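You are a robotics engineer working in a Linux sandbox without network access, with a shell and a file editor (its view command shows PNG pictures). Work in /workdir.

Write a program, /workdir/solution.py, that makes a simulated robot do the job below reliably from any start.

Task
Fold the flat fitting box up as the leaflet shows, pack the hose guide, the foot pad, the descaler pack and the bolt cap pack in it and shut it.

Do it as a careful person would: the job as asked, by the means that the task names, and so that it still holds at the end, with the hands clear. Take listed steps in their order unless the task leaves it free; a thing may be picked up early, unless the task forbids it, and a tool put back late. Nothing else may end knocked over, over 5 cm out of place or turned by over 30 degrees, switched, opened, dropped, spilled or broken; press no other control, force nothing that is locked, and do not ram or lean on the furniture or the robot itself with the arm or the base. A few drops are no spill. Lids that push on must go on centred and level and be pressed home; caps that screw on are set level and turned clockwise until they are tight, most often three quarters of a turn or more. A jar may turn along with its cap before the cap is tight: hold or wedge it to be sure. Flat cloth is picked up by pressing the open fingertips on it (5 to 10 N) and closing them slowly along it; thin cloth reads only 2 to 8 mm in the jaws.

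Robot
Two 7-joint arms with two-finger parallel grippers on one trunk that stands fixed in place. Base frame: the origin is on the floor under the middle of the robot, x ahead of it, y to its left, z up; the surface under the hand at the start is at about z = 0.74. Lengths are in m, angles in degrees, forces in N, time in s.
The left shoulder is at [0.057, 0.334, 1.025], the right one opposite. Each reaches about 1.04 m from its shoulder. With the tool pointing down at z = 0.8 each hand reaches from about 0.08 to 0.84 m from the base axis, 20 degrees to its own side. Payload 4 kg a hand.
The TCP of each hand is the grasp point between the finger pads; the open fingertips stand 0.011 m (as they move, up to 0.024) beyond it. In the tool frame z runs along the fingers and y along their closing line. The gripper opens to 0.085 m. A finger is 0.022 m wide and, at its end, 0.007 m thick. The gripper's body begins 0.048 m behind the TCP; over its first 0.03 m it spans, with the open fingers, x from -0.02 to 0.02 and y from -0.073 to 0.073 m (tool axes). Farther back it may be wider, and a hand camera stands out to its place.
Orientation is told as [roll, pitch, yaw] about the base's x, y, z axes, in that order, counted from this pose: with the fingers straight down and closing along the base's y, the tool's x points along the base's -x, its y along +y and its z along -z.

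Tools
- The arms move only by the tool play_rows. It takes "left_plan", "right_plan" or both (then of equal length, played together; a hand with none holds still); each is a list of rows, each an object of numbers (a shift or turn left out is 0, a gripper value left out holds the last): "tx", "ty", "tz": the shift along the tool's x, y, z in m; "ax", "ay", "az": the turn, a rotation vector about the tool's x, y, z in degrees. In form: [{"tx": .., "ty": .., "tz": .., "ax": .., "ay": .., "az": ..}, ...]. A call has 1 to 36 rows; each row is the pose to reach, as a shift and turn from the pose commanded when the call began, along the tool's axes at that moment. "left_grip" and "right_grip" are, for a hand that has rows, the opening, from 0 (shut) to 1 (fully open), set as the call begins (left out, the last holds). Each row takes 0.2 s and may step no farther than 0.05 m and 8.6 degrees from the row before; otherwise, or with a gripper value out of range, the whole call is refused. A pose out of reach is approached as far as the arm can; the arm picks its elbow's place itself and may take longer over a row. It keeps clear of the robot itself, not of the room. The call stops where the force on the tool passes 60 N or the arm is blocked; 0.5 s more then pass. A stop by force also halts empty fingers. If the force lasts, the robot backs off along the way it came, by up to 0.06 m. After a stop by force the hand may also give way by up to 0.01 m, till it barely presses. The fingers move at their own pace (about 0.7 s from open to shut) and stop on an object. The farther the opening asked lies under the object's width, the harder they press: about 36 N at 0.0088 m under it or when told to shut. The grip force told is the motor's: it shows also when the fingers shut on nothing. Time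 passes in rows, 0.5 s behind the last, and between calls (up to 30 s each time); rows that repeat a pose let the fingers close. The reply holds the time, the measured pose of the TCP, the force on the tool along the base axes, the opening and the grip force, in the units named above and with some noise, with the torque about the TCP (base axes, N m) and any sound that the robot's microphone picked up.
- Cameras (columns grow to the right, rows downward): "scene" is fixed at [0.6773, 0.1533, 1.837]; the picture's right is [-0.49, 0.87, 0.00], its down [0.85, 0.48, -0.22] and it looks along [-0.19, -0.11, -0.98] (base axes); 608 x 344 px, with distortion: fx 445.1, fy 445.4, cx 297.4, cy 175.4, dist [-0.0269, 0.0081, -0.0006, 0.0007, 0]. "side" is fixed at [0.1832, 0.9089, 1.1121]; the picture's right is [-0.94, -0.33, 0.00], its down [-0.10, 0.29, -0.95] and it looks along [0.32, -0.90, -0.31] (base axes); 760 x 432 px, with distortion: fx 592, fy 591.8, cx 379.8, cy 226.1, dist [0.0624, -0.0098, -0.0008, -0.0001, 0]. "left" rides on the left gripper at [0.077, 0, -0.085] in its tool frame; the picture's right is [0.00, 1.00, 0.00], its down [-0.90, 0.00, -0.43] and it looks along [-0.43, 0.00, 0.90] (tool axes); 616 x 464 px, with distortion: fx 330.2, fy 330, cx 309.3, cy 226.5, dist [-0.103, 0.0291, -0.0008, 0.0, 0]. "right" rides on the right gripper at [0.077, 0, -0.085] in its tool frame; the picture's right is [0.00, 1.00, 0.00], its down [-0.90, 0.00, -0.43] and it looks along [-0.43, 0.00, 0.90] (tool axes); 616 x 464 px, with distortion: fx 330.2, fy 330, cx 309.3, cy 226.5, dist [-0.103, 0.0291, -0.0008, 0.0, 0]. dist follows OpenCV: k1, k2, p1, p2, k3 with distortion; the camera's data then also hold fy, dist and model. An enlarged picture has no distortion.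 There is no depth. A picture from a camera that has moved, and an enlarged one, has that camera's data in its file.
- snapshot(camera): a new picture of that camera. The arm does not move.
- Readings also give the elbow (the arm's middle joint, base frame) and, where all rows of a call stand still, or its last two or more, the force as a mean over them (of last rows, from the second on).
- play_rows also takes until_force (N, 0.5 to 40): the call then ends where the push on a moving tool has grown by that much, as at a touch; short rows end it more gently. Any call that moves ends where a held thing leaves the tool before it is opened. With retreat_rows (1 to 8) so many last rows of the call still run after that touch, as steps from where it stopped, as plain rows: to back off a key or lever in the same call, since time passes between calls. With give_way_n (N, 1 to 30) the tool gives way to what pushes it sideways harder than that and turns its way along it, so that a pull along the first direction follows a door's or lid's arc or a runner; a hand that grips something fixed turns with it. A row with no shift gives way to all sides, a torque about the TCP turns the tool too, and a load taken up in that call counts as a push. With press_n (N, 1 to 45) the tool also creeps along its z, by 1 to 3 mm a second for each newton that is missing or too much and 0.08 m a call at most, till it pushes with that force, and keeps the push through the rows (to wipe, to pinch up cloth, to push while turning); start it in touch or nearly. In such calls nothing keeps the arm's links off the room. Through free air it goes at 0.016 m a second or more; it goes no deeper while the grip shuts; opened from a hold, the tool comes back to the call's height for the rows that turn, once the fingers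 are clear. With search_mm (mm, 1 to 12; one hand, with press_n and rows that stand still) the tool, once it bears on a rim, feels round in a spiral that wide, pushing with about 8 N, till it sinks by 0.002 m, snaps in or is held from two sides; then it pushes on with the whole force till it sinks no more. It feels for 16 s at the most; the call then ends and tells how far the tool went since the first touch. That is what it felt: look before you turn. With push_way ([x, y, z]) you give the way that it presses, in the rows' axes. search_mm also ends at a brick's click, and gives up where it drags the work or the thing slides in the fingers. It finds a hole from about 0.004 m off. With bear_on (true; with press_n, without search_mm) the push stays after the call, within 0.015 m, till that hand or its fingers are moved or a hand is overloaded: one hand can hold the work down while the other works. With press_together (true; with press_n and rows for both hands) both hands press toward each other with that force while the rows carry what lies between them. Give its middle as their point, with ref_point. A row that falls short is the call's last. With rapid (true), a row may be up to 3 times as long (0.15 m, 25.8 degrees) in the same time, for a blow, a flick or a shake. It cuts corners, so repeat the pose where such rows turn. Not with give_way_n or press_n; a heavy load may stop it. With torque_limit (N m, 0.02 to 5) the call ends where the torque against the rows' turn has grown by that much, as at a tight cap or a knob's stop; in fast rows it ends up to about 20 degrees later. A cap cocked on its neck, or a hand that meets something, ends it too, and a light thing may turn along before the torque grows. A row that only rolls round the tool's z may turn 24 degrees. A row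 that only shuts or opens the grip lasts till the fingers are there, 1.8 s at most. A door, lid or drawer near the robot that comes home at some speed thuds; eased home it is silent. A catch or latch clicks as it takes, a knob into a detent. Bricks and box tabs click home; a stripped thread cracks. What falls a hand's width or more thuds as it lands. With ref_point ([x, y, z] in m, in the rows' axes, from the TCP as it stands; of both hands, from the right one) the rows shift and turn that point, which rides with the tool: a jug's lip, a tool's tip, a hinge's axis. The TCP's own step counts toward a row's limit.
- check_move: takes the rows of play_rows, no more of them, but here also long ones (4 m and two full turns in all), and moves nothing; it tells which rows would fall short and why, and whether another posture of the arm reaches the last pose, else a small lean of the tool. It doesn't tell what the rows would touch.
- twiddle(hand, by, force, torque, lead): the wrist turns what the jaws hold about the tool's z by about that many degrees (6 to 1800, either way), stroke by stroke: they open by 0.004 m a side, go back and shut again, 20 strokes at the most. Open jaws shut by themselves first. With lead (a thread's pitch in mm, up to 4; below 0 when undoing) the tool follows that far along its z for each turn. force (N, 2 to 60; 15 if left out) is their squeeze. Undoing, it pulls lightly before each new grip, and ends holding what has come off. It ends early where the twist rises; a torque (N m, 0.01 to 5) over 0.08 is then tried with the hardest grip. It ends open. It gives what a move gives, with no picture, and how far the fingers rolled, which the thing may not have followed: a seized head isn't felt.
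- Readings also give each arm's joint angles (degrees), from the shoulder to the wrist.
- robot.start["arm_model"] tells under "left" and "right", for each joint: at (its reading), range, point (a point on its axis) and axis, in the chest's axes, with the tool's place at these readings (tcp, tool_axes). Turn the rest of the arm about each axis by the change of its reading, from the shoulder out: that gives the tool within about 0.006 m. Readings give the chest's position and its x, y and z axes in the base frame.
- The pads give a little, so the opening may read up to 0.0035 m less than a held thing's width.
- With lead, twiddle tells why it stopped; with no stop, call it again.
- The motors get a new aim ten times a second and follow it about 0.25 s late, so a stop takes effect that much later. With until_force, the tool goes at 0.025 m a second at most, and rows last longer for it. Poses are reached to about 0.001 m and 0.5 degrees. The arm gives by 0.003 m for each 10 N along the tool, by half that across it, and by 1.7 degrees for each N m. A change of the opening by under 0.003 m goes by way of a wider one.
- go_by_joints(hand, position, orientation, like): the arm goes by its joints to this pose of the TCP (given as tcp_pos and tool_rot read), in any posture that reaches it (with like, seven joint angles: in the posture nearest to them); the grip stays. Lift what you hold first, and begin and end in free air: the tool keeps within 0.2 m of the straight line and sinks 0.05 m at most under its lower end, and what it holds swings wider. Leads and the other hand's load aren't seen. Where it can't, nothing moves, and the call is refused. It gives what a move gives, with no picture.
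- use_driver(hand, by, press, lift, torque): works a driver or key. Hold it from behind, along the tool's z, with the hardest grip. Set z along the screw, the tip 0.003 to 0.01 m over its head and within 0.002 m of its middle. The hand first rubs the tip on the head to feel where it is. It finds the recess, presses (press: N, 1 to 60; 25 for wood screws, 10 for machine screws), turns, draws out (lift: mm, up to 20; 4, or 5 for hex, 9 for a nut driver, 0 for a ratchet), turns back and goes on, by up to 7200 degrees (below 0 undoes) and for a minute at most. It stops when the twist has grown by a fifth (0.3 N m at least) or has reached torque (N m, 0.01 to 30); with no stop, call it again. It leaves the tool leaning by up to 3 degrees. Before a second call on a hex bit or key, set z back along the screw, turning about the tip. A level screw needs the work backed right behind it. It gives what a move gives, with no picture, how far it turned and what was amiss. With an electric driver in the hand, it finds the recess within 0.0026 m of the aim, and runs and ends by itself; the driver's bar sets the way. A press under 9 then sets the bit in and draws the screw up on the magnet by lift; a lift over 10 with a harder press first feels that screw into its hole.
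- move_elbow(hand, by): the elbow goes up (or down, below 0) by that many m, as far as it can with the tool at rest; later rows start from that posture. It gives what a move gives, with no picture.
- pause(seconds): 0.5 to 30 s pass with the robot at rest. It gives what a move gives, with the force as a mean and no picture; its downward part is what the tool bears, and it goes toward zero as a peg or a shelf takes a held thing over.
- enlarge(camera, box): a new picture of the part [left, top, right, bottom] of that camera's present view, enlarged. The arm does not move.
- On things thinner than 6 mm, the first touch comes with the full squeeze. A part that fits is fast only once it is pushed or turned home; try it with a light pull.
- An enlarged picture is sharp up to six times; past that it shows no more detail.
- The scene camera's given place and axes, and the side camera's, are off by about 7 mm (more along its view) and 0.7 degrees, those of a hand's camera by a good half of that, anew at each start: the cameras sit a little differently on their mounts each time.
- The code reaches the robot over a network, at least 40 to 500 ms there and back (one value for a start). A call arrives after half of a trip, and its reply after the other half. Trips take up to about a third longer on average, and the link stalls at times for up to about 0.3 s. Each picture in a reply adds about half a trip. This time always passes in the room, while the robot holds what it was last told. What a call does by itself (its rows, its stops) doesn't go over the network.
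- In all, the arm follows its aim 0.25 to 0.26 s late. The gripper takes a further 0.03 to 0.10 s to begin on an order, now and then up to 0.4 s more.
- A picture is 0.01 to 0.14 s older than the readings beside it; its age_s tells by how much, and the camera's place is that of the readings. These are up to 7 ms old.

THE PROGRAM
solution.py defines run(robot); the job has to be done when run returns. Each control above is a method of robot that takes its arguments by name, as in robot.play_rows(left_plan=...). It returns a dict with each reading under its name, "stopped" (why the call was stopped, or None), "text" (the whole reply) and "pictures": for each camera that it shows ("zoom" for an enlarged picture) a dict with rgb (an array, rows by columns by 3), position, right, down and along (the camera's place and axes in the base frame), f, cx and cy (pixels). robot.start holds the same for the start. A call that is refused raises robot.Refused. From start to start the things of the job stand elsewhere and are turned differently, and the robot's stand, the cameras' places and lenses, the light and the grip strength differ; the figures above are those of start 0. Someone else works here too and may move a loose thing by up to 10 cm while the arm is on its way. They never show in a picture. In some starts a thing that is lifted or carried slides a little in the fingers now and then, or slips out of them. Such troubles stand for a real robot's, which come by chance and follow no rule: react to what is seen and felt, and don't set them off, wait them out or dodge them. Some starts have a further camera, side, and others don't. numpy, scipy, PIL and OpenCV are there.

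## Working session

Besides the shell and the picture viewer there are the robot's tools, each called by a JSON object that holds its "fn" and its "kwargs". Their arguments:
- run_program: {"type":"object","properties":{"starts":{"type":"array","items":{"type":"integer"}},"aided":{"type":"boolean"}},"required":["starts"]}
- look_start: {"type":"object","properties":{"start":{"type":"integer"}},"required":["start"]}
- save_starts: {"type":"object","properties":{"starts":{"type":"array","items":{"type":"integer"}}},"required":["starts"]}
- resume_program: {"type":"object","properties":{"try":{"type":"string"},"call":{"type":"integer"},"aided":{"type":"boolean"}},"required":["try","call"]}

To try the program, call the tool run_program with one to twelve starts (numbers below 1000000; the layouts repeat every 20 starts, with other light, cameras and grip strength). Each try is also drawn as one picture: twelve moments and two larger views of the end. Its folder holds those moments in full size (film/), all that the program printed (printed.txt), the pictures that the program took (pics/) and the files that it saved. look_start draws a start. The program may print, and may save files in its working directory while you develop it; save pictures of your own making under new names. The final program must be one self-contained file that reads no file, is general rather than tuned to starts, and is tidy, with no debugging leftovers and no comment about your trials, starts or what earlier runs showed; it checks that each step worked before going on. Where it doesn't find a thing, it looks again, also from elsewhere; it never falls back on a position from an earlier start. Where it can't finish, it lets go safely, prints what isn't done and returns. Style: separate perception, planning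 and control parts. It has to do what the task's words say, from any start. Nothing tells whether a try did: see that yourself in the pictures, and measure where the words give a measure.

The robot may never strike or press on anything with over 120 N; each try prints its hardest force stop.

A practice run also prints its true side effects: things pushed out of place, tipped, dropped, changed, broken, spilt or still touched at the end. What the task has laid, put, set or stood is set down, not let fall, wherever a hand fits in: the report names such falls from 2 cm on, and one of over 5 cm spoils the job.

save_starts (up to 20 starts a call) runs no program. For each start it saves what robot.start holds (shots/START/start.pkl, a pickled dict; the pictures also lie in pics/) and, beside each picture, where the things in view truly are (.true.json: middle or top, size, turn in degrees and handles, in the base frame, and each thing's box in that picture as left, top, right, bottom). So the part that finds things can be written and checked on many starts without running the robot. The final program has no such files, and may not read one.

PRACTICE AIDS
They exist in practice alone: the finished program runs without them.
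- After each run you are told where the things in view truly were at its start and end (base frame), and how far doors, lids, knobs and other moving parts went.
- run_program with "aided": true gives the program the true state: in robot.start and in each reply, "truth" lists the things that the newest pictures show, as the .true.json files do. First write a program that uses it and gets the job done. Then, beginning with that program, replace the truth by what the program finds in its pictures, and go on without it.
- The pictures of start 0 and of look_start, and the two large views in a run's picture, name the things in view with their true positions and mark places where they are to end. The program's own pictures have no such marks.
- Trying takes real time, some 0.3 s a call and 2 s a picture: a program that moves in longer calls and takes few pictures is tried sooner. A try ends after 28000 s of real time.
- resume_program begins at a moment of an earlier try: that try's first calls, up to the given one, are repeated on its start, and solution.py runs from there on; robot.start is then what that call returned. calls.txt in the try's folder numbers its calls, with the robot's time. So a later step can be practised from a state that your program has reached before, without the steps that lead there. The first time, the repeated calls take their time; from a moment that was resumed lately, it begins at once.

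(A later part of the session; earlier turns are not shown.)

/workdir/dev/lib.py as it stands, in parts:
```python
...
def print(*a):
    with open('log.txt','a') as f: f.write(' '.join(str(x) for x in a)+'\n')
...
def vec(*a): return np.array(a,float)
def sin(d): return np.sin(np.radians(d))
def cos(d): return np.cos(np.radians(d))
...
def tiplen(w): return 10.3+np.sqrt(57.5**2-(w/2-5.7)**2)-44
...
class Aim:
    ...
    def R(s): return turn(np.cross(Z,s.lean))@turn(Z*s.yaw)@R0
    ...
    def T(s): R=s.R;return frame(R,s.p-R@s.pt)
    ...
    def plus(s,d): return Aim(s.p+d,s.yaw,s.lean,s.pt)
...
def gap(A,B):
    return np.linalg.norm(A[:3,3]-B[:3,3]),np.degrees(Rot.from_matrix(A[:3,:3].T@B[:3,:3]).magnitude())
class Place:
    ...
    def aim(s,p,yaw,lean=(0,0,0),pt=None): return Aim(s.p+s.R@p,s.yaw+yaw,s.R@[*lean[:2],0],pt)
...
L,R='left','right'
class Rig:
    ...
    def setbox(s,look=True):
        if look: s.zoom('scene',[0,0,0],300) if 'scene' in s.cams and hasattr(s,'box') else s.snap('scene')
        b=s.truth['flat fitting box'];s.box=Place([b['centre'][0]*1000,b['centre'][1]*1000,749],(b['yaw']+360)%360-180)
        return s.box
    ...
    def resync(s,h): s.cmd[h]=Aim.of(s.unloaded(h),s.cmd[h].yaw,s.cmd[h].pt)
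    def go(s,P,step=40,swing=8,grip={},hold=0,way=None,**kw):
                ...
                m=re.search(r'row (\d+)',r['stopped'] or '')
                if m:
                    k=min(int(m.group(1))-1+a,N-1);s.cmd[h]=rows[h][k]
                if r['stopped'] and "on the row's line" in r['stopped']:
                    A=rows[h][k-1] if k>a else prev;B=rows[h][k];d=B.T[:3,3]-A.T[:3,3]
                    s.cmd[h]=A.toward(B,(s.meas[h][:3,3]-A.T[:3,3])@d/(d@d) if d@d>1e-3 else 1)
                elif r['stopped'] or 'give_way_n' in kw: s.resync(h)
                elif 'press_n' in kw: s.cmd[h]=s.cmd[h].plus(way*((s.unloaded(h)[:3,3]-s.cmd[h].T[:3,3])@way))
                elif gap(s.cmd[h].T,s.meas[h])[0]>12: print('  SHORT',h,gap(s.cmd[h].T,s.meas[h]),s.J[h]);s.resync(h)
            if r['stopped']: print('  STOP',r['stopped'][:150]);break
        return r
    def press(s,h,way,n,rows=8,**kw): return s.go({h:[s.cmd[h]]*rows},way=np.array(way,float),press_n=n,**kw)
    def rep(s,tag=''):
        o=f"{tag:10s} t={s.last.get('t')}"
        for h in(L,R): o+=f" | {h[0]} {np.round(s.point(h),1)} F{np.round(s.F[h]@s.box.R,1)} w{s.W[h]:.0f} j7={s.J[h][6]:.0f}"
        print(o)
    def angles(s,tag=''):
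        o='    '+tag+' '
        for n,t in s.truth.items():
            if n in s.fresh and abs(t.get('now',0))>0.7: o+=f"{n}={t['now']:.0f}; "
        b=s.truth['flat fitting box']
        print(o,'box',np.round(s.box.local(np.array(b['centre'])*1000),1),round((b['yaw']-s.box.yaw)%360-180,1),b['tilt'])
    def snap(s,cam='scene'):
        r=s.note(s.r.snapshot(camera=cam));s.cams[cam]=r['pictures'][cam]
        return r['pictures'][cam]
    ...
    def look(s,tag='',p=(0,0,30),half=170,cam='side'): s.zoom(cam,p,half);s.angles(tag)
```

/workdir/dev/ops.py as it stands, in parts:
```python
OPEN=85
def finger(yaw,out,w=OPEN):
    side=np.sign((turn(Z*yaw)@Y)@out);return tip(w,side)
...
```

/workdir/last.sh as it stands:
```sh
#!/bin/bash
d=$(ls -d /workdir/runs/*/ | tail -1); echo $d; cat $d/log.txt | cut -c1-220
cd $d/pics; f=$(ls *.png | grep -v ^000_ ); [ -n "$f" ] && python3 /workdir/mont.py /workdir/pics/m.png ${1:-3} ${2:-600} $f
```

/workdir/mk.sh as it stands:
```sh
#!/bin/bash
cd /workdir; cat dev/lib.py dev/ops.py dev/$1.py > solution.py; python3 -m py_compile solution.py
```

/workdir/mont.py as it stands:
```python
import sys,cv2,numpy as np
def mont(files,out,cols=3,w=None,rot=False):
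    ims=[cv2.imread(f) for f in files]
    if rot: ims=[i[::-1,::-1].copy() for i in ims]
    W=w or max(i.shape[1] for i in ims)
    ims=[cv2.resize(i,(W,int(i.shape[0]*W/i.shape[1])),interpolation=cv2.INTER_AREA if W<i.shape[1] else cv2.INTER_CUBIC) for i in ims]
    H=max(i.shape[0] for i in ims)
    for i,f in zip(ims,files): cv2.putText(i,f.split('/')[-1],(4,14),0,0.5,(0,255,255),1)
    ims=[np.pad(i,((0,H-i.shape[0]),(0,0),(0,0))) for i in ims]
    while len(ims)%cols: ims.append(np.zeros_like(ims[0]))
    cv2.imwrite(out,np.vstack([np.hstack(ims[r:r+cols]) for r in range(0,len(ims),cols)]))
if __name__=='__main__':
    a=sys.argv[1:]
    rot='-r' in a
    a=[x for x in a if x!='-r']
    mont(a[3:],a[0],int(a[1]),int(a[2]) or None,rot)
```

View /workdir/pics/m.png

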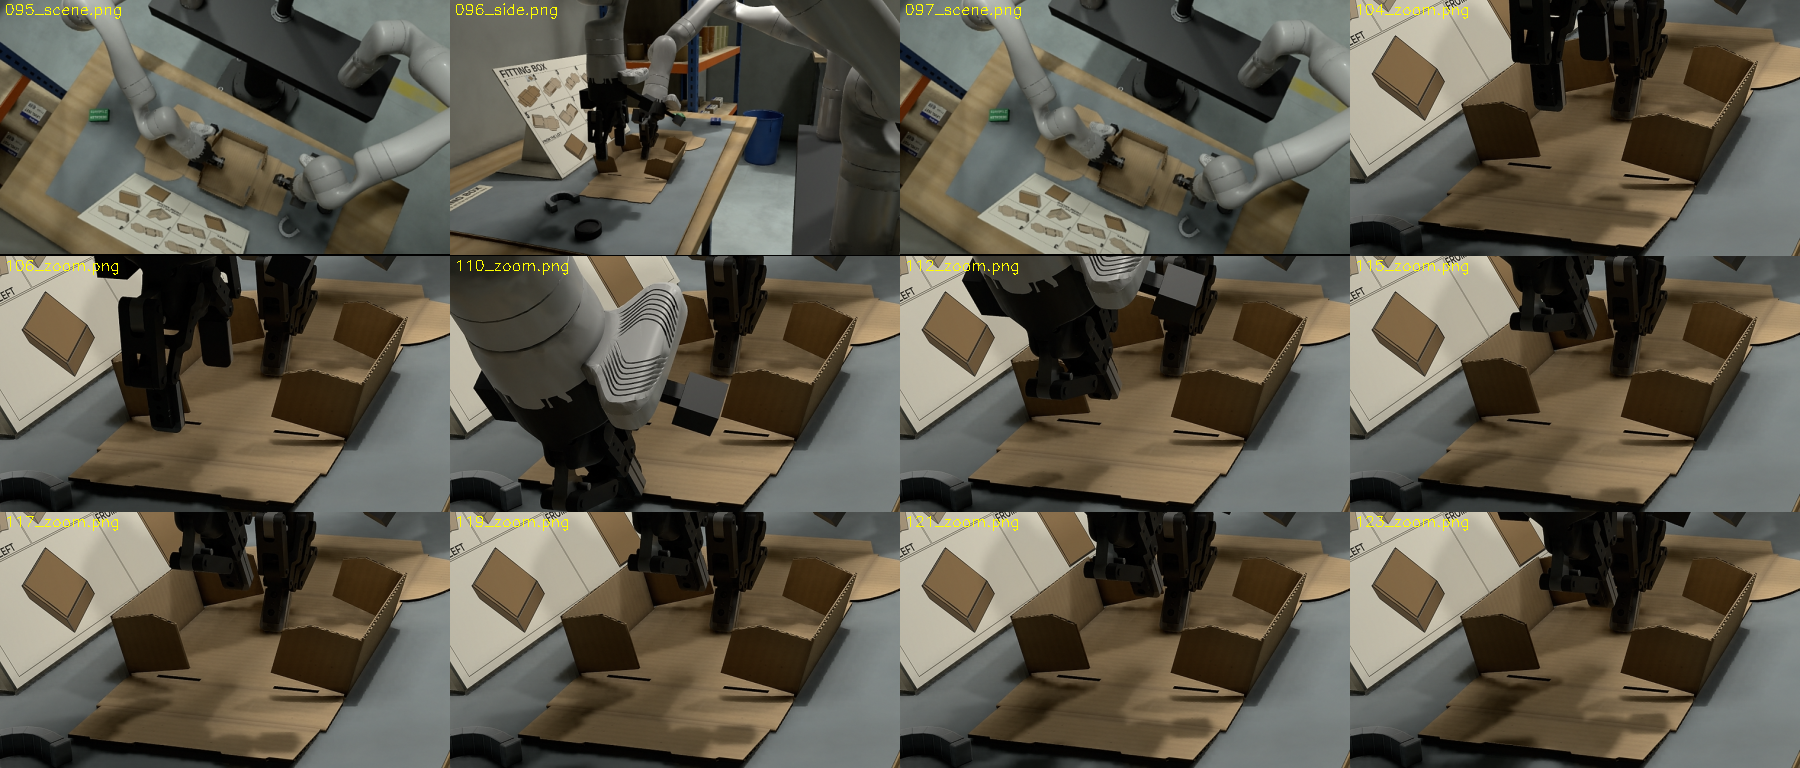

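```bash
cd /workdir; grep -o "wall top turns[^;]*;" runs/01[2-4]*/printed.txt runs/01[2-4]*/*.txt | head; tail -3 runs/013_start0/log.txt; cat > dev/e3.py <<'E'
def ball(w,side): return vec(0,side*(w/2+3.5),tiplen(w)-3.5)
def run(robot):
    g=Rig(robot);g.snap('scene');g.snap('side');b=g.setbox();g.angles('start')
    h=L;out=Y;length=110;hinge=vec(0,81.5,0);pt=finger(0,out)
    A=lambda r,z,a:b.aim(hinge+out*r+Z*z,0,out*a,pt)
    g.go({h:A(length+6,75,5)},grip={h:OPEN});g.go({h:A(length+6,4,5)},step=25,hold=1)
    g.press(h,-Z,3,rows=7);g.rep('down');g.look('down',(0,190,0),60)
    g.press(h,-b.R@out,12,rows=10);g.rep('edge');g.look('edge',(0,190,0),60)
    c=g.cmd[h]
    for z in(2,4,7,11,16,24):
        g.go({h:c.plus(b.R@(-out*(z*z/2/57+0.06*z)+Z*z))},hold=0);g.rep(str(z));g.look(str(z),(0,190,0),60)
E
./mk.sh e3
```

```text
    held right front ear=144; right side=74; left front ear=79; left side=76; right back ear=79; left back ear=81;  box [4.4 4.6 1. ] 0.0 0
    free right front ear=81; right side=73; left side=76; right back ear=79; left back ear=81;  box [4.4 4.6 1. ] 0.0 0
    end right side=73; left front ear=79; left side=76; right back ear=79; left back ear=81;  box [4.4 4.6 1. ] 0.0 0
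```

{"fn": "resume_program", "kwargs": {"try": "013_start0", "call": 75, "aided": true}}

```text
start 0: the program ran to its end; ended at 182 s after 21 calls; force stops 0; side effects: fitbox is still touched; fitbox inner is still touched; picture: runs/015_start0/film.png
truly, at the start (base frame, m): flat fitting box middle [0.544, 0.112, 0.75], turned -177.0 degrees; hose guide middle [0.635, 0.36, 0.757], turned -113.0 degrees; flat fitting box inside top [0.544, 0.11, 0.752], turned -177.0 degrees; foot pad middle [0.516, 0.437, 0.757], turned 99.0 degrees; descaler pack middle [0.615, -0.373, 0.757], turned -59.0 degrees; bolt cap pack middle [0.46, -0.355, 0.757], turned 102.0 degrees; flat fitting box inner wall middle [0.535, 0.279, 0.75], turned to -0.0 degrees (shut 90.0, open 0.0); flat fitting box wall top middle [0.537, 0.25, 0.75], turned to -0.0 degrees (shut 90.0, open 0.0); flat fitting box right front ear middle [0.423, 0.213, 0.75], turned to -0.0 degrees (shut 90.0, open 0.0); flat fitting box front wall middle [0.538, 0.22, 0.75], turned to -0.0 degrees (shut 90.0, open 0.0); flat fitting box right side middle [0.428, 0.106, 0.75], turned to -0.0 degrees (shut 90.0, open 0.0); flat fitting box left front ear middle [0.654, 0.225, 0.75], turned to -0.0 degrees (shut 90.0, open 0.0); flat fitting box right lid wing middle [0.45, -0.108, 0.75], turned to 0.0 degrees (shut 90.0, open 0.0); flat fitting box left side middle [0.659, 0.118, 0.75], turned to -0.0 degrees (shut 90.0, open 0.0); flat fitting box lid flap middle [0.56, -0.197, 0.75], turned to 0.0 degrees (shut 90.0, open 0.0); flat fitting box lid middle [0.555, -0.099, 0.75], turned to 0.0 degrees (shut 90.0, open 0.0)
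truly, at the end (base frame, m): flat fitting box middle [0.553, 0.117, 0.75], turned -175.0 degrees; hose guide middle [0.635, 0.36, 0.757], turned -113.0 degrees; flat fitting box inside top [0.553, 0.116, 0.752], turned -175.0 degrees; foot pad middle [0.516, 0.437, 0.757], turned 99.0 degrees; descaler pack middle [0.616, -0.373, 0.757], turned -60.0 degrees; bolt cap pack middle [0.461, -0.355, 0.757], turned 102.0 degrees; flat fitting box inner wall middle [0.537, 0.282, 0.763], turned to 12.4 degrees (shut 90.0, open 0.0); flat fitting box wall top middle [0.54, 0.255, 0.751], turned to 12.3 degrees (shut 90.0, open 0.0); flat fitting box front wall middle [0.543, 0.225, 0.75], turned to -0.0 degrees (shut 90.0, open 0.0); flat fitting box back wall middle [0.563, 0.01, 0.75], turned to 0.3 degrees (shut 90.0, open 0.0); flat fitting box left back ear middle [0.628, 0.041, 0.783], turned to 81.3 degrees (shut 90.0, open 0.0); fitting box kit board middle [0.638, 0.048, 0.744], turned -87.0 degrees; flat fitting box right back ear middle [0.492, 0.027, 0.784], turned to 79.3 degrees (shut 90.0, open 0.0); flat fitting box left front ear middle [0.612, 0.207, 0.783], turned to 78.6 degrees (shut 90.0, open 0.0); flat fitting box right front ear middle [0.477, 0.193, 0.784], turned to 80.8 degrees (shut 90.0, open 0.0); flat fitting box left side middle [0.648, 0.126, 0.776], turned to 75.9 degrees (shut 90.0, open 0.0)
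truly, parts that move: flat fitting box inner wall turns from 90 (shut) to 0 (open) degrees: -0 at the start, -0 to 12.4 on the way, 12.4 at the end; flat fitting box wall top turns from 90 (shut) to 0 (open) degrees: -0 at the start, -0 to 12.3 on the way, 12.3 at the end; flat fitting box right front ear turns from 90 (shut) to 0 (open) degrees: -0 at the start, -0 to 80.8 on the way, 80.8 at the end; flat fitting box front wall turns from 90 (shut) to 0 (open) degrees: -0 at the start, -0 to 0.3 on the way, -0 at the end; flat fitting box right side turns from 90 (shut) to 0 (open) degrees: -0 at the start, -0 to 73.2 on the way, 73.2 at the end; flat fitting box left front ear turns from 90 (shut) to 0 (open) degrees: -0 at the start, -0 to 78.6 on the way, 78.6 at the end; flat fitting box right lid wing turns from 90 (shut) to 0 (open) degrees: 0 at the start, 0 to 0 on the way, 0 at the end; flat fitting box left side turns from 90 (shut) to 0 (open) degrees: -0 at the start, -0 to 75.9 on the way, 75.9 at the end
```

```bash
cd /workdir; ./last.sh 4 450
```

```text
/workdir/runs/015_start0/
    start left back ear=81; right back ear=79; left side=76; right side=73; left front ear=79;  box [0. 0. 1.] 0.0 0
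down       t=173.8 | l [ -2.3 198.    0.7] F[-0.5 -0.1  1.9] w85 j7=127 | r [  8.  -36.4   3.7] F[-4.3 -4.1 40.5] w0 j7=146
    down left back ear=81; right back ear=79; left side=76; left front ear=79; right front ear=81;  box [0. 0. 1.] 0.0 0
edge       t=176.5 | l [ -1.8 191.6   0.5] F[-0.3  8.5  3.6] w86 j7=126 | r [  8.2 -36.4   3.7] F[-4.2 -4.1 40.8] w0 j7=146
    edge left back ear=81; right back ear=79; left side=76; left front ear=79; right front ear=81;  box [ 1.  -0.1  1. ] 0.0 0
2          t=177.4 | l [ -1.7 191.4   0.6] F[ 0.3 13.3  1.1] w86 j7=126 | r [  8.4 -36.5   3.4] F[-4.  -4.7 39.4] w0 j7=146
    2 left back ear=81; right back ear=79; left side=76; left front ear=79; right front ear=81;  box [ 1.  -0.1  1. ] 0.0 0
4          t=178.3 | l [ -1.6 191.2   2.7] F[-0.1 13.3  0.5] w86 j7=126 | r [  8.5 -36.6   3.4] F[-3.4 -4.6 40.7] w0 j7=146
    4 left back ear=81; right back ear=79; left side=76; inner wall=1; wall top=1; left front ear=79; right front ear=81;  box [ 1.  -0.1  1. ] 0.0 0
7          t=179.2 | l [ -1.8 190.9   5. ] F[ 0.2 13.5 -0.4] w86 j7=126 | r [  8.6 -36.8   3.4] F[-4.2 -4.4 40.7] w0 j7=146
    7 left back ear=81; right back ear=79; left side=76; inner wall=2; wall top=2; left front ear=79; right front ear=81;  box [ 1.  -0.1  1. ] 0.0 0
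11         t=180.1 | l [ -1.6 190.4   8.6] F[-0.9 12.2  0.3] w86 j7=126 | r [  8.6 -37.    3.4] F[-3.6 -4.7 41.1] w0 j7=146
    11 left back ear=81; right back ear=79; left side=76; inner wall=4; wall top=4; left front ear=79; right front ear=81;  box [ 1.  -0.1  1. ] 0.0 0
16         t=181.1 | l [ -1.4 189.1  14.5] F[-0.  12.1  1.8] w86 j7=126 | r [  8.7 -37.1   3.4] F[-3.8 -5.4 40.5] w0 j7=146
    16 left back ear=81; right back ear=79; left side=76; inner wall=7; wall top=7; left front ear=79; right front ear=81;  box [ 0.9 -1.1  1. ] 0.0 0
24         t=182.0 | l [ -1.5 185.6  22.9] F[-1.2 13.5  3. ] w86 j7=126 | r [  8.7 -37.1   3.5] F[-3.9 -4.3 41. ] w0 j7=146
    24 left back ear=81; right back ear=79; left side=76; inner wall=12; wall top=12; left front ear=79; right front ear=81;  box [ 0.9 -1.1  1. ] 0.0 0
```

```bash
cd /workdir; cat > dev/e3.py <<'E'
def ball(w,side): return vec(0,side*(w/2+3.5),tiplen(w)-3.5)
def run(robot):
    g=Rig(robot);g.snap('scene');g.snap('side');b=g.setbox();g.angles('start')
    h=L;out=Y;length=110;hinge=vec(0,81.5,0);pt=finger(0,out)
    A=lambda v,z,a:b.aim([0,v,z],0,out*a,pt)
    g.go({h:A(197.5,75,5)},grip={h:OPEN});g.go({h:A(197.5,4,5)},step=25,hold=1)
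    g.press(h,-Z,3,rows=7);g.rep('down')
    g.press(h,-b.R@out,12,rows=10);g.rep('edge')
    c=g.cmd[h]
    g.go({h:[c.plus(b.R@(-out*(z*z/2/52+0.06*z)+Z*z)) for z in(4,10,17,24,30)]},hold=2);g.rep('lifted');g.look('lifted',(0,100,40))
    c=g.cmd[h]
    g.go({h:[Aim(c.p-b.R@out*6,c.yaw,c.lean*4,c.pt),Aim(c.p-b.R@out*18,c.yaw,c.lean*6,c.pt)]},hold=2);g.rep('hooked');g.look('hooked',(0,100,40))
    g.go({h:[A(81.5+86*cos(a),1.5+86*sin(a),30) for a in(30,40,50,60,70,80)]},hold=2);g.rep('80');g.look('80',(0,100,40))
    g.go({h:[A(81.5+86*cos(a),1.5+86*sin(a),30) for a in(60,45,30)]},hold=2);g.look('free',(0,100,40))
    g.go({h:[A(190,70,30),A(240,70,30)]},hold=2);g.look('free',(0,100,40))
E
./mk.sh e3
```

```text
(no output)
```

{"fn": "resume_program", "kwargs": {"try": "013_start0", "call": 75, "aided": true}}

```text
start 0: the program ran to its end; ended at 186 s after 17 calls; force stops 0; side effects: fitbox is still touched; picture: runs/016_start0/film.png
truly, at the start (base frame, m): flat fitting box middle [0.544, 0.112, 0.75], turned -177.0 degrees; hose guide middle [0.635, 0.36, 0.757], turned -113.0 degrees; flat fitting box inside top [0.544, 0.11, 0.752], turned -177.0 degrees; foot pad middle [0.516, 0.437, 0.757], turned 99.0 degrees; descaler pack middle [0.615, -0.373, 0.757], turned -59.0 degrees; bolt cap pack middle [0.46, -0.355, 0.757], turned 102.0 degrees; flat fitting box inner wall middle [0.535, 0.279, 0.75], turned to -0.0 degrees (shut 90.0, open 0.0); flat fitting box wall top middle [0.537, 0.25, 0.75], turned to -0.0 degrees (shut 90.0, open 0.0); flat fitting box right front ear middle [0.423, 0.213, 0.75], turned to -0.0 degrees (shut 90.0, open 0.0); flat fitting box front wall middle [0.538, 0.22, 0.75], turned to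 -0.0 degrees (shut 90.0, open 0.0); flat fitting box right side middle [0.428, 0.106, 0.75], turned to -0.0 degrees (shut 90.0, open 0.0); flat fitting box left front ear middle [0.654, 0.225, 0.75], turned to -0.0 degrees (shut 90.0, open 0.0); flat fitting box right lid wing middle [0.45, -0.108, 0.75], turned to 0.0 degrees (shut 90.0, open 0.0); flat fitting box left side middle [0.659, 0.118, 0.75], turned to -0.0 degrees (shut 90.0, open 0.0); flat fitting box lid flap middle [0.56, -0.197, 0.75], turned to 0.0 degrees (shut 90.0, open 0.0); flat fitting box lid middle [0.555, -0.099, 0.75], turned to 0.0 degrees (shut 90.0, open 0.0)
truly, at the end (base frame, m): flat fitting box middle [0.553, 0.117, 0.75], turned -175.0 degrees; hose guide middle [0.635, 0.36, 0.757], turned -113.0 degrees; flat fitting box inside top [0.553, 0.116, 0.752], turned -175.0 degrees; foot pad middle [0.516, 0.437, 0.757], turned 99.0 degrees; descaler pack middle [0.616, -0.373, 0.757], turned -60.0 degrees; bolt cap pack middle [0.461, -0.355, 0.757], turned 102.0 degrees; flat fitting box back wall middle [0.564, 0.01, 0.751], turned to 0.3 degrees (shut 90.0, open 0.0); flat fitting box left back ear middle [0.629, 0.042, 0.784], turned to 81.2 degrees (shut 90.0, open 0.0); flat fitting box inner wall middle [0.54, 0.262, 0.805], turned to 28.8 degrees (shut 90.0, open 0.0); fitting box kit board middle [0.638, 0.048, 0.744], turned -87.0 degrees; flat fitting box right back ear middle [0.492, 0.028, 0.784], turned to 79.2 degrees (shut 90.0, open 0.0); flat fitting box wall top middle [0.541, 0.247, 0.78], turned to 3.1 degrees (shut 90.0, open 0.0); flat fitting box left side middle [0.649, 0.127, 0.776], turned to 74.6 degrees (shut 90.0, open 0.0); flat fitting box right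 side middle [0.457, 0.108, 0.776], turned to 73.2 degrees (shut 90.0, open 0.0); flat fitting box front wall middle [0.543, 0.222, 0.764], turned to 30.7 degrees (shut 90.0, open 0.0); flat fitting box left front ear middle [0.613, 0.207, 0.784], turned to 78.7 degrees (shut 90.0, open 0.0)
truly, parts that move: flat fitting box inner wall turns from 90 (shut) to 0 (open) degrees: -0 at the start, -0 to 52.3 on the way, 28.8 at the end; flat fitting box wall top turns from 90 (shut) to 0 (open) degrees: -0 at the start, -0 to 15.5 on the way, 3.1 at the end; flat fitting box right front ear turns from 90 (shut) to 0 (open) degrees: -0 at the start, -0 to 81.1 on the way, 80.8 at the end; flat fitting box front wall turns from 90 (shut) to 0 (open) degrees: -0 at the start, -0.1 to 66.2 on the way, 30.7 at the end; flat fitting box right side turns from 90 (shut) to 0 (open) degrees: -0 at the start, -0 to 73.2 on the way, 73.2 at the end; flat fitting box left front ear turns from 90 (shut) to 0 (open) degrees: -0 at the start, -0 to 81.7 on the way, 78.7 at the end; flat fitting box right lid wing turns from 90 (shut) to 0 (open) degrees: 0 at the start, 0 to 0 on the way, 0 at the end; flat fitting box left side turns from 90 (shut) to 0 (open) degrees: -0 at the start, -0 to 75.9 on the way, 74.6 at the end
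```

```bash
cd /workdir; ./last.sh 4 450
```

```text
/workdir/runs/016_start0/
    start left back ear=81; right back ear=79; left side=76; right side=73; left front ear=79;  box [0. 0. 1.] 0.0 0
down       t=173.8 | l [ -2.3 198.    0.7] F[-0.5 -0.1  1.9] w85 j7=127 | r [  8.  -36.4   3.7] F[-4.3 -4.1 40.5] w0 j7=146
edge       t=176.3 | l [ -1.4 191.5   0.5] F[-0.2  8.9  3.8] w86 j7=126 | r [  8.2 -36.4   3.7] F[-4.2 -4.1 40.8] w0 j7=146
lifted     t=178.3 | l [ -1.  181.7  31.1] F[-0.5 13.6  5.3] w86 j7=126 | r [  8.3 -36.7   3.4] F[-3.9 -4.4 40.6] w0 j7=146
    lifted left back ear=81; right back ear=79; left side=76; inner wall=19; wall top=16; left front ear=79; right front ear=81;  box [ 1.  -0.1  1. ] 0.0 0
hooked     t=180.3 | l [ -1.4 156.5  29.7] F[-4.2 15.6 15.2] w86 j7=143 | r [  8.6 -37.3   3.5] F[-3.7 -5.1 40.4] w0 j7=146
    hooked left back ear=81; right back ear=79; left side=76; inner wall=48; wall top=8; left front ear=79; front wall=3; right front ear=81;  box [ 0.9 -1.1  1. ] 0.0 0
80         t=182.6 | l [-2.1 89.2 85.1] F[-0.9  1.4  1.1] w85 j7=137 | r [  8.7 -37.2   3.4] F[-3.8 -4.8 40.6] w0 j7=146
    80 left back ear=81; right back ear=79; left side=75; inner wall=44; wall top=8; left front ear=82; front wall=66; right front ear=81;  box [ 0.9 -1.1  1. ] 0.0 0
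    free left back ear=81; right back ear=79; left side=75; inner wall=29; wall top=3; left front ear=79; front wall=31; right front ear=81;  box [ 0.9 -1.1  1. ] 0.0 0
    free left back ear=81; right back ear=79; left side=75; right side=73; inner wall=29; wall top=3; left front ear=79; front wall=31;  box [ 0.9 -1.1  1. ] 0.0 0
```

```bash
cd /workdir; tail -3 runs/016_start0/calls.txt; python3 - <<'E'
import re
s=open('dev/lib.py').read()
s=s.replace("""                elif gap(s.cmd[h].T,s.meas[h])[0]>12:""","""                elif hold and a+36>=N and np.linalg.norm(s.F[h])<1.5 and 2<gap(s.cmd[h].T,s.meas[h])[0]<=12: print('  resync',h,np.round(s.meas[h][:3,3]-s.cmd[h].T[:3,3],1));s.resync(h)
                elif gap(s.cmd[h].T,s.meas[h])[0]>12:""")
open('dev/lib.py','w').write(s)
E
cat >> dev/ops.py <<'E'
def ball(w,side): return vec(0,side*(w/2+3.5),tiplen(w)-3.5)
E
cat > dev/e3.py <<'E'
def run(robot):
    g=Rig(robot);g.snap('scene');g.snap('side');b=g.setbox();g.angles('start')
    w=48
    B=lambda v,z,al,w=w:b.aim([0,v,z],0,Y*al,ball(w,-1))
    g.go({L:B(175,70,25)},grip={L:w},hold=2)
    def arc(cv,cz,r,a,al,w=w): return B(cv+r*cos(a)+5.5*sin(a),cz+r*sin(a)-5.5*cos(a),al,w)
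    lk=lambda t:(g.rep(t),g.look(t,(0,80,40),130))
    g.go({L:[arc(81.5,1.5,86,a,25) for a in(45,60,75,90)]},hold=2);lk('90')
    for a in(110,130,150,170):
        g.go({L:[arc(80,55,36,a-10,20),arc(80,55,36,a,20)]},hold=2);lk(str(a))
    for v,z,al in((42,55,15),(38,45,10),(35,35,5),(34,25,0)):
        g.go({L:B(v,z,al)},hold=2);lk(f'{v},{z}')
E
./mk.sh e3
```

```text
90 184.4 s enlarge
91 186.2 s play_rows
92 186.3 s enlarge
```

{"fn": "resume_program", "kwargs": {"try": "016_start0", "call": 91, "aided": true}}

```text
start 0: the program ran to its end; ended at 203 s after 22 calls; force stops 0; side effects: fitbox is still touched; fitbox front is still touched; fitbox inner is still touched; picture: runs/017_start0/film.png
truly, at the start (base frame, m): flat fitting box middle [0.544, 0.112, 0.75], turned -177.0 degrees; hose guide middle [0.635, 0.36, 0.757], turned -113.0 degrees; flat fitting box inside top [0.544, 0.11, 0.752], turned -177.0 degrees; foot pad middle [0.516, 0.437, 0.757], turned 99.0 degrees; descaler pack middle [0.615, -0.373, 0.757], turned -59.0 degrees; bolt cap pack middle [0.46, -0.355, 0.757], turned 102.0 degrees; flat fitting box inner wall middle [0.535, 0.279, 0.75], turned to -0.0 degrees (shut 90.0, open 0.0); flat fitting box wall top middle [0.537, 0.25, 0.75], turned to -0.0 degrees (shut 90.0, open 0.0); flat fitting box right front ear middle [0.423, 0.213, 0.75], turned to -0.0 degrees (shut 90.0, open 0.0); flat fitting box front wall middle [0.538, 0.22, 0.75], turned to -0.0 degrees (shut 90.0, open 0.0); flat fitting box right side middle [0.428, 0.106, 0.75], turned to -0.0 degrees (shut 90.0, open 0.0); flat fitting box left front ear middle [0.654, 0.225, 0.75], turned to -0.0 degrees (shut 90.0, open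 0.0); flat fitting box right lid wing middle [0.45, -0.108, 0.75], turned to 0.0 degrees (shut 90.0, open 0.0); flat fitting box left side middle [0.659, 0.118, 0.75], turned to -0.0 degrees (shut 90.0, open 0.0); flat fitting box lid flap middle [0.56, -0.197, 0.75], turned to 0.0 degrees (shut 90.0, open 0.0); flat fitting box lid middle [0.555, -0.099, 0.75], turned to 0.0 degrees (shut 90.0, open 0.0)
truly, at the end (base frame, m): flat fitting box middle [0.554, 0.118, 0.75], turned -174.0 degrees; hose guide middle [0.635, 0.36, 0.757], turned -113.0 degrees; flat fitting box inside top [0.554, 0.116, 0.752], turned -174.0 degrees; foot pad middle [0.516, 0.437, 0.757], turned 99.0 degrees; descaler pack middle [0.616, -0.373, 0.757], turned -60.0 degrees; bolt cap pack middle [0.461, -0.355, 0.757], turned 102.0 degrees; flat fitting box wall top middle [0.546, 0.196, 0.807], turned to 10.9 degrees (shut 90.0, open 0.0); flat fitting box inner wall middle [0.549, 0.169, 0.811], turned to 74.0 degrees (shut 90.0, open 0.0); flat fitting box front wall middle [0.546, 0.198, 0.777], turned to 92.4 degrees (shut 90.0, open 0.0); flat fitting box back wall middle [0.564, 0.01, 0.75], turned to 0.4 degrees (shut 90.0, open 0.0); flat fitting box right front ear middle [0.48, 0.184, 0.783], turned to 100.4 degrees (shut 90.0, open 0.0); flat fitting box left front ear middle [0.613, 0.197, 0.783], turned to 100.4 degrees (shut 90.0, open 0.0); flat fitting box left back ear middle [0.628, 0.042, 0.783], turned to 81.2 degrees (shut 90.0, open 0.0); fitting box kit board middle [0.638, 0.048, 0.744], turned -87.0 degrees; flat fitting box right back ear middle [0.496, 0.028, 0.783], turned to 79.2 degrees (shut 90.0, open 0.0); flat fitting box left side middle [0.648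, 0.127, 0.776], turned to 77.4 degrees (shut 90.0, open 0.0)
truly, parts that move: flat fitting box inner wall turns from 90 (shut) to 0 (open) degrees: -0 at the start, -0 to 74 on the way, 74 at the end; flat fitting box wall top turns from 90 (shut) to 0 (open) degrees: -0 at the start, -0 to 15.5 on the way, 10.9 at the end; flat fitting box right front ear turns from 90 (shut) to 0 (open) degrees: -0 at the start, -0 to 100.4 on the way, 100.4 at the end; flat fitting box front wall turns from 90 (shut) to 0 (open) degrees: -0 at the start, -0.1 to 92.7 on the way, 92.4 at the end; flat fitting box right side turns from 90 (shut) to 0 (open) degrees: -0 at the start, -0 to 73.2 on the way, 73.2 at the end; flat fitting box left front ear turns from 90 (shut) to 0 (open) degrees: -0 at the start, -0 to 100.4 on the way, 100.4 at the end; flat fitting box right lid wing turns from 90 (shut) to 0 (open) degrees: 0 at the start, 0 to 0 on the way, 0 at the end; flat fitting box left side turns from 90 (shut) to 0 (open) degrees: -0 at the start, -0 to 77.4 on the way, 77.4 at the end
```

```bash
cd /workdir; ./last.sh 4 450
```

```text
/workdir/runs/017_start0/
    start left back ear=81; inner wall=29; right back ear=79; wall top=3; left side=75; right side=73; front wall=31; left front ear=79;  box [0. 0. 1.] 0.0 0
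  resync left [1.7 0.9 2.2]
90         t=189.7 | l [ 1.8 87.8 89.7] F[-0.4  1.3  0.4] w48 j7=140 | r [  8.4 -35.6   3.6] F[-2.9 -4.2 40.2] w0 j7=146
    90 left back ear=81; inner wall=38; right back ear=79; wall top=6; left side=74; front wall=74; left front ear=84; right front ear=84;  box [0.1 1.  1. ] 0.0 0
110        t=191.2 | l [-0.  73.  89.3] F[0.6 0.8 0.9] w48 j7=136 | r [  8.5 -35.6   3.6] F[-3.6 -4.  40.1] w0 j7=146
    110 left back ear=81; inner wall=43; right back ear=79; wall top=8; left side=74; front wall=81; left front ear=86; right front ear=86;  box [1.1 0.9 1. ] 0.0 0
130        t=192.8 | l [-0.3 59.9 85.1] F[1.1 0.8 2.5] w49 j7=134 | r [  8.5 -35.5   3.6] F[-3.2 -4.1 40. ] w0 j7=146
    130 left back ear=81; inner wall=46; right back ear=79; wall top=8; left side=74; front wall=89; left front ear=91; right front ear=92;  box [1.1 0.9 1. ] 0.0 0
150        t=194.3 | l [-0.3 51.1 77.4] F[0.7 1.6 4. ] w49 j7=133 | r [  8.6 -35.5   3.6] F[-2.8 -3.7 40.4] w0 j7=146
    150 left back ear=81; inner wall=54; right back ear=79; wall top=11; left side=75; front wall=93; left front ear=99; right front ear=99;  box [1.1 0.9 1. ] 0.0 0
170        t=195.8 | l [-0.2 42.  73.1] F[-1.1 -0.5 14.8] w50 j7=132 | r [  8.6 -35.5   3.6] F[-2.7 -3.6 39.5] w0 j7=146
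    170 left back ear=81; inner wall=63; right back ear=79; wall top=10; left side=75; front wall=93; left front ear=100; right front ear=100;  box [1.1 0.9 1. ] 0.0 0
42,55      t=197.7 | l [ 0.5 40.8 57.6] F[ 0.3 -1.2 13.3] w52 j7=128 | r [  8.7 -35.4   3.6] F[-2.8 -4.1 41.3] w0 j7=146
    42,55 left back ear=81; inner wall=73; right back ear=79; wall top=11; left side=76; front wall=85; left front ear=90; right front ear=90;  box [1.1 0.9 1. ] 1.0 0
38,45      t=199.0 | l [-0.2 36.6 47.1] F[1.2 1.6 9.4] w53 j7=125 | r [  8.7 -35.4   3.6] F[-3.1 -3.7 41.1] w0 j7=146
    38,45 left back ear=81; inner wall=73; right back ear=79; wall top=10; left side=77; front wall=91; left front ear=98; right front ear=98;  box [1.1 0.9 1. ] 1.0 0
35,35      t=200.8 | l [ 0.1 35.2 37.1] F[-0.6  4.4 10.2] w55 j7=122 | r [  8.7 -35.3   3.6] F[-2.7 -4.3 41.3] w0 j7=146
    35,35 left back ear=81; inner wall=72; right back ear=79; wall top=10; left side=77; front wall=92; left front ear=100; right front ear=100;  box [1.1 0.9 1. ] 1.0 0
34,25      t=202.6 | l [ 0.4 36.3 27. ] F[-0.9  6.4 10.6] w55 j7=119 | r [  8.8 -35.4   3.6] F[-2.6 -4.2 41.3] w0 j7=146
    34,25 left back ear=81; inner wall=74; right back ear=79; wall top=11; left side=77; front wall=92; left front ear=100; right front ear=100;  box [1.1 0.9 1. ] 1.0 0
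```

View /workdir/pics/m.png

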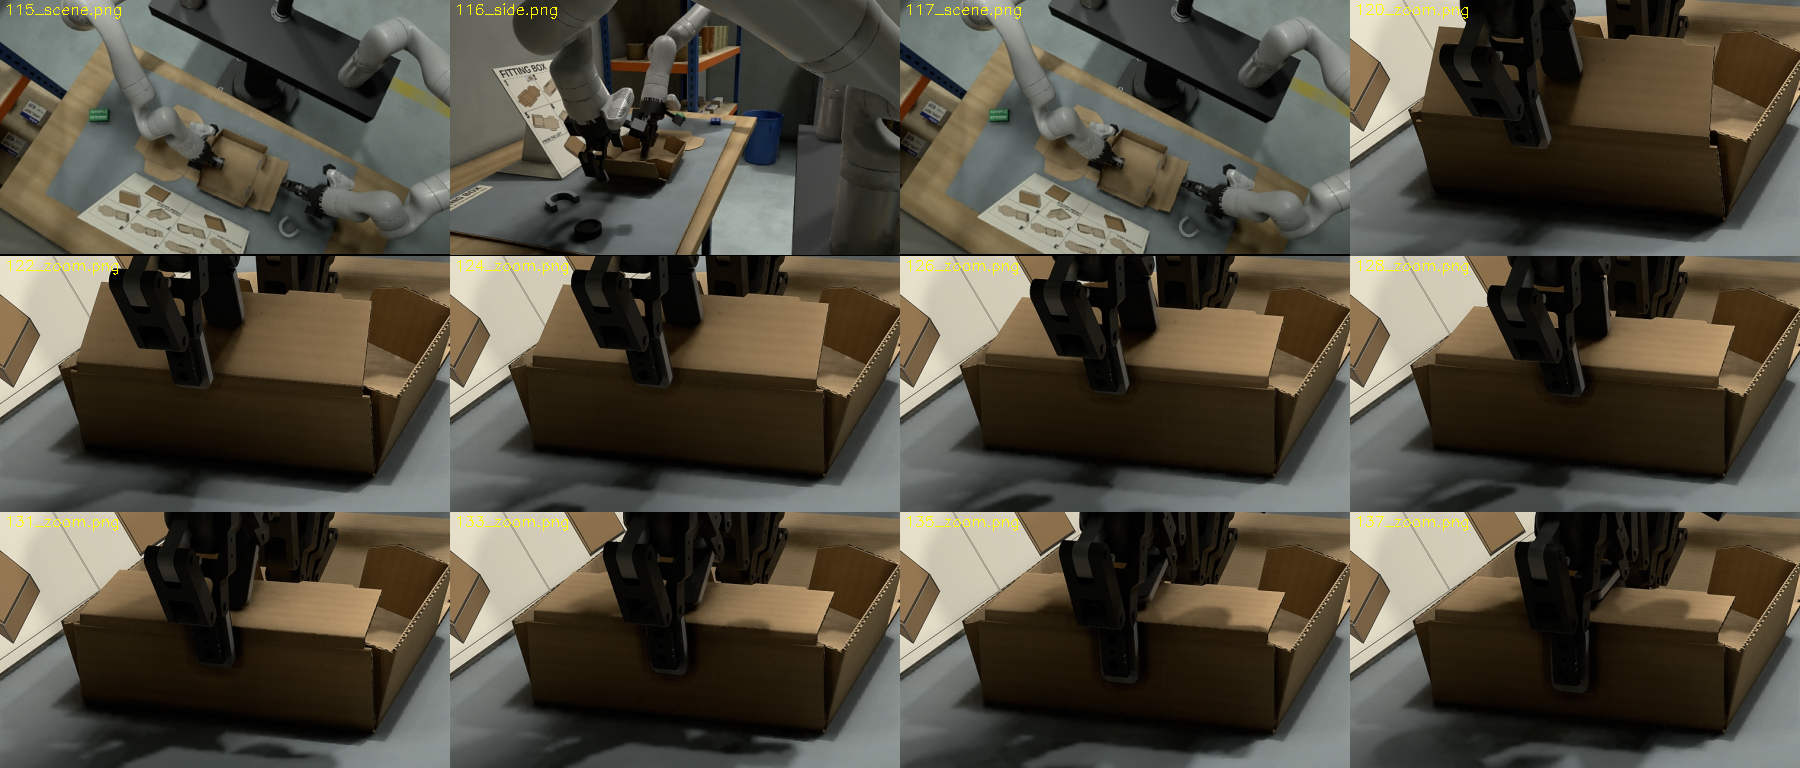

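```bash
cd /workdir; for r in 010 011 012 013; do echo == $r; grep -v "^down\|^edge\|^hold" runs/${r}_start0/log.txt | cut -c1-170 | head -32; done
```

```text
== 010
near           t=4.4 rt=2 | l [44.7 48.8  8.6] F[-0.1 -0.2 -0.4] w0.0 | r [-104.9  -39.    10. ] F[ 0.3  0.  -0.6] w85.1
bear           t=6.2 rt=4 | l [44.9 49.   3.5] F[-7.6  4.8 25.1] w0.0 | r [-105.4  -39.1   10.4] F[ 0. -0. -0.] w85.1
[-148.65510578  -39.48787602    0.52653052]
[-139.69632867  -39.70863828    0.62492691]
40             t=13.9 rt=12 | l [48.7 48.1  3.6] F[-5.   5.2 38.3] w0.0 | r [-83.7 -41.6  35. ] F[-8.9 -3.8  2.5] w85.5
[-126.02698761  -42.16679351   31.70713974]
      right side=36;  box [ 3.9 -1.2  1. ] -176.0 0
      right side=12;  box [ 3.9 -1.2  1. ] -176.0 0
fold60         t=23.2 rt=22 | l [46.4 48.3  3.7] F[-3.8  4.3 38.5] w0.0 | r [-75.5 -40.2  63.8] F[-2.9 -2.4 -4.5] w85.3
      right side=62;  box [ 0.9 -1.1  1. ] -176.0 0
      right side=30;  box [ 0.9 -1.1  1. ] -176.0 0
fold90         t=30.6 rt=31 | l [45.9 49.   3.7] F[-2.   2.4 38. ] w0.0 | r [-55.6 -39.9  71.8] F[-3.7  0.3 -2.5] w85.3
      right side=94;  box [ 1.  -0.1  1. ] -176.0 0
      right side=48;  box [ 1.  -0.1  1. ] -176.0 0
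fold110        t=38.9 rt=41 | l [45.4 48.8  3.6] F[-2.2  2.6 39.2] w0.0 | r [-40.8 -39.5  70.1] F[-4.1  0.5 -0.8] w85.3
      right side=116;  box [ 0. -0.  1.] -176.0 0
      right side=60;  box [ 0. -0.  1.] -176.0 0
fold130        t=47.7 rt=52 | l [45.7 48.7  3.6] F[-1.6  2.3 39.2] w0.0 | r [-27.7 -39.   63.8] F[-4.8 -0.8  1.6] w85.3
      right front ear=-2; right side=135; right back ear=-2;  box [ 1.  -0.1  1. ] -176.0 0
      right front ear=-1; right side=72; right back ear=-1;  box [ 0.9 -1.1  1. ] -176.0 0
fold150        t=57.3 rt=63 | l [45.  49.6  3.6] F[-0.4  1.6 38.7] w0.0 | r [-24.2 -39.5  53.4] F[-14.   -3.5   6.9] w86.8
      right front ear=-28; right side=147; right back ear=-28;  box [0. 0. 1.] -176.0 0
      right front ear=-10; right side=82; right back ear=-10;  box [0. 0. 1.] -176.0 0
== 011
lifted     t=16.6 | l [ 2.6 45.2  4.2] F[-2.1  4.  34.5] w0 j7=146 | r [-122.3  -37.3   35.3] F[-10.7  -3.4   4.1] w86 j7=30
folded     t=23.2 | l [ 2.9 45.   4.2] F[-1.6  2.8 33.7] w0 j7=146 | r [-57.5 -33.8  34. ] F[-3.2  1.2  1.1] w85 j7=12
    held right side=129;  box [ 4.9 -1.3  1. ] 1.0 0
    free right side=66;  box [ 4.9 -1.3  1. ] 1.0 0
lifted     t=34.9 | l [ 3.  44.7  4.2] F[-0.6  2.8 34.6] w0 j7=146 | r [ 96.3 -34.7  35.3] F[ 0.3 -0.1  0.5] w85 j7=50
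  SHORT right (np.float64(26.83744265391902), np.float64(7.302735506311052)) [34.0, 83.0, -18.0, 2.4, 13.8, 101.2, 57.5]
  SHORT right (np.float64(69.81326201427673), np.float64(16.803216327474487)) [34.0, 83.8, -18.2, 1.1, 13.5, 102.0, 57.8]
== 012
lifted     t=16.8 | l [124.1  36.3  39.4] F[8.6 0.9 4.2] w86 j7=52 | r [  0.1 -41.3   4.3] F[-8.8 -6.6 42.3] w0 j7=147
folded     t=29.4 | l [58.5 35.1 34.3] F[3.3 0.5 0.6] w85 j7=58 | r [  0.  -42.    4.1] F[-6.7 -4.4 40.3] w0 j7=147
    held left side=134;  box [1.1 1.9 1. ] 1.0 0
    free left side=78;  box [1.1 1.9 1. ] 1.0 0
  SHORT right (np.float64(20.88725364943987), np.float64(0.2828426406755692)) [-4.5, 60.8, -53.3, 84.7, 21.0, 35.5, 144.0]
lifted     t=53.2 | l [-2.3 44.   4.2] F[-4.8  4.5 41.9] w0 j7=142 | r [-125.6  -37.8   35.4] F[-9.5 -3.8  4.6] w86 j7=39
folded     t=59.4 | l [-4.7 44.6  4.2] F[-4.3  4.5 42. ] w0 j7=142 | r [-55.  -35.6  32.2] F[ 0.  -0.1 -0.1] w85 j7=23
    held right side=9; left side=78;  box [-1.5 -1.8  1. ] 1.0 0
    free right side=9; left side=78;  box [-1.5 -1.8  1. ] 1.0 0
ear        t=67.5 | l [-4.8 44.6  4.4] F[-3.9  4.2 41.5] w0 j7=142 | r [-52.1 -58.1  24.9] F[-0.3  0.5  0.1] w0 j7=52
    held right side=9; left side=78;  box [-0.9 -1.5  1. ] 1.0 0
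    free right side=9; left side=78;  box [-0.9 -1.5  1. ] 1.0 0
ear        t=76.1 | l [-4.6 44.2  4.5] F[-3.2  3.2 41.4] w0 j7=142 | r [ 65.5 -57.3  23.8] F[-0.5 -0.4  0.6] w0 j7=59
    held right side=9; left side=72; left back ear=144;  box [-0.9 -1.5  1. ] 1.0 0
    free right side=9; left side=72; left back ear=75;  box [-0.9 -2.5  1. ] 1.0 0
  SHORT left (np.float64(15.64416043700808), np.float64(0.19999999999999976)) [-40.3, 67.1, -72.7, 99.5, 40.7, 44.3, 141.0]
ear        t=97.0 | l [58.5 56.9 26.2] F[0.  0.7 0.5] w0 j7=57 | r [  9.3 -33.9   3.5] F[-8.6 -7.2 40. ] w0 j7=145
    held right side=9; left front ear=143; left side=75; left back ear=75;  box [-0.2  2.2  1. ] 2.0 0
    free right side=9; left front ear=74; left side=74; left back ear=75;  box [-0.2  2.2  1. ] 2.0 0
ear        t=105.3 | l [-58.5  57.5  25.7] F[-0.  -0.4  0.2] w0 j7=49 | r [ 10.9 -32.5   3.7] F[-6.6 -5.2 40.3] w0 j7=145
    held right side=9; left front ear=74; left side=74; left back ear=75;  box [0.8 3.2 1. ] 2.0 0
    free right side=9; left side=74; left back ear=75;  box [0.8 3.2 1. ] 2.0 0
    end right side=9; left front ear=74; left side=74; left back ear=75;  box [1.8 3.1 1. ] 2.0 0
== 013
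lifted     t=17.8 | l [109.5  36.4  49.5] F[5.2 1.  3.8] w86 j7=51 | r [  0.  -41.4   4.4] F[-8.6 -6.2 41.4] w0 j7=147
    lifted left side=68;  box [1.1 1.9 1. ] 1.0 0
    sprung left side=32;  box [1.2 2.9 1. ] 1.0 0
folded     t=24.4 | l [60.9 34.9 33.6] F[2.8 0.2 1.9] w85 j7=58 | r [  1.  -40.7   4.4] F[-7.3 -4.8 40.4] w0 j7=147
dwelt      t=30.0 | l [60.9 35.2 33.4] F[2.7 0.9 1.5] w85 j7=58 | r [  1.5 -40.4   4.4] F[-6.9 -4.3 40.2] w0 j7=147
    held left side=134;  box [2.2 2.9 1. ] 1.0 0
    free left side=78;  box [2.2 2.9 1. ] 1.0 0
  SHORT right (np.float64(20.164526496488385), np.float64(0.17315466812086744)) [-3.6, 65.5, -50.4, 86.2, 22.8, 29.8, 145.5]
lifted     t=55.6 | l [-1.9 43.8  4.3] F[-4.5  4.5 40.2] w0 j7=141 | r [-106.5  -36.4   48.6] F[-7.2 -4.8  7.6] w85 j7=41
    lifted right side=65; left side=78;  box [ 4.  -0.3  1. ] 0.0 0
    sprung right side=31; left side=78;  box [ 4.  -0.3  1. ] 0.0 0
folded     t=62.3 | l [-1.6 43.6  4.4] F[-4.   4.6 39.8] w0 j7=141 | r [-58.4 -34.7  32.8] F[-3.7 -0.8  0.6] w85 j7=23
dwelt      t=87.8 | l [-0.5 42.8  4.4] F[-3.4  3.7 40.2] w0 j7=141 | r [-57.5 -35.3  32.6] F[-2.1 -0.9  1.6] w86 j7=23
    held right side=131; left side=78;  box [ 4.9 -1.3  1. ] 1.0 0
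    free right side=78; left side=78;  box [ 4.9 -1.3  1. ] 1.0 0
ear        t=96.0 | l [-4.4 44.   4.4] F[-2.9  3.2 41.1] w0 j7=141 | r [-52.  -57.3  25.5] F[ 0.5 -0.3 -0.1] w0 j7=53
dwelt      t=116.6 | l [-4.2 43.7  4.5] F[-2.5  2.8 41. ] w0 j7=141 | r [-52.1 -57.3  25.3] F[ 0.2 -0.4  0.3] w0 j7=53
    held right side=79; left side=78; right back ear=133;  box [ 1.  -0.1  1. ] 0.0 0
    free right side=77; left side=78; right back ear=79;  box [ 1.  -0.1  1. ] 0.0 0
ear        t=125.0 | l [-4.1 43.4  4.5] F[-1.8  2.4 40.5] w0 j7=141 | r [ 65.4 -57.2  24.5] F[-0.9  0.   0.4] w0 j7=60
dwelt      t=127.6 | l [-4.  43.4  4.5] F[-1.6  1.7 40.5] w0 j7=141 | r [ 65.5 -57.5  24.4] F[-0.5 -0.4  0.3] w0 j7=60
    held right side=77; left side=72; left back ear=144;  box [ 0.9 -1.1  1. ] 0.0 0
    free right side=77; left side=72; left back ear=81;  box [ 0.9 -1.1  1. ] 0.0 0
  SHORT left (np.float64(15.88994665660207), np.float64(0.3162277298936376)) [-38.9, 70.8, -66.9, 101.9, 45.0, 37.0, 140.1]
ear        t=150.1 | l [59.6 56.3 25.4] F[0.  0.7 0.3] w0 j7=54 | r [  9.8 -33.7   3.5] F[-8.  -7.2 40. ] w0 j7=146
dwelt      t=152.6 | l [59.8 56.5 25.5] F[-0.   0.4  0.2] w0 j7=54 | r [ 10.2 -33.3   3.5] F[-7.9 -6.9 39.6] w0 j7=146
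    held right side=77; left front ear=140; left side=77; right back ear=79; left back ear=81;  box [3.3 2.7 1. ] 0.0 0
    free right side=77; left front ear=79; left side=76; right back ear=79; left back ear=81;  box [3.3 3.7 1. ] 0.0 0
ear        t=161.7 | l [-56.9  55.9  26.5] F[ 0.3  0.5 -0.1] w0 j7=47 | r [ 11.6 -32.5   3.4] F[-5.3 -4.5 39.3] w0 j7=146
dwelt      t=164.2 | l [-57.   56.   26.4] F[0.4 0.1 0.4] w0 j7=47 | r [ 11.8 -32.4   3.4] F[-5.6 -4.5 39.7] w0 j7=146
    held right front ear=144; right side=74; left front ear=79; left side=76; right back ear=79; left back ear=81;  box [4.4 4.6 1. ] 0.0 0
    free right front ear=81; right side=73; left side=76; right back ear=79; left back ear=81;  box [4.4 4.6 1. ] 0.0 0
```

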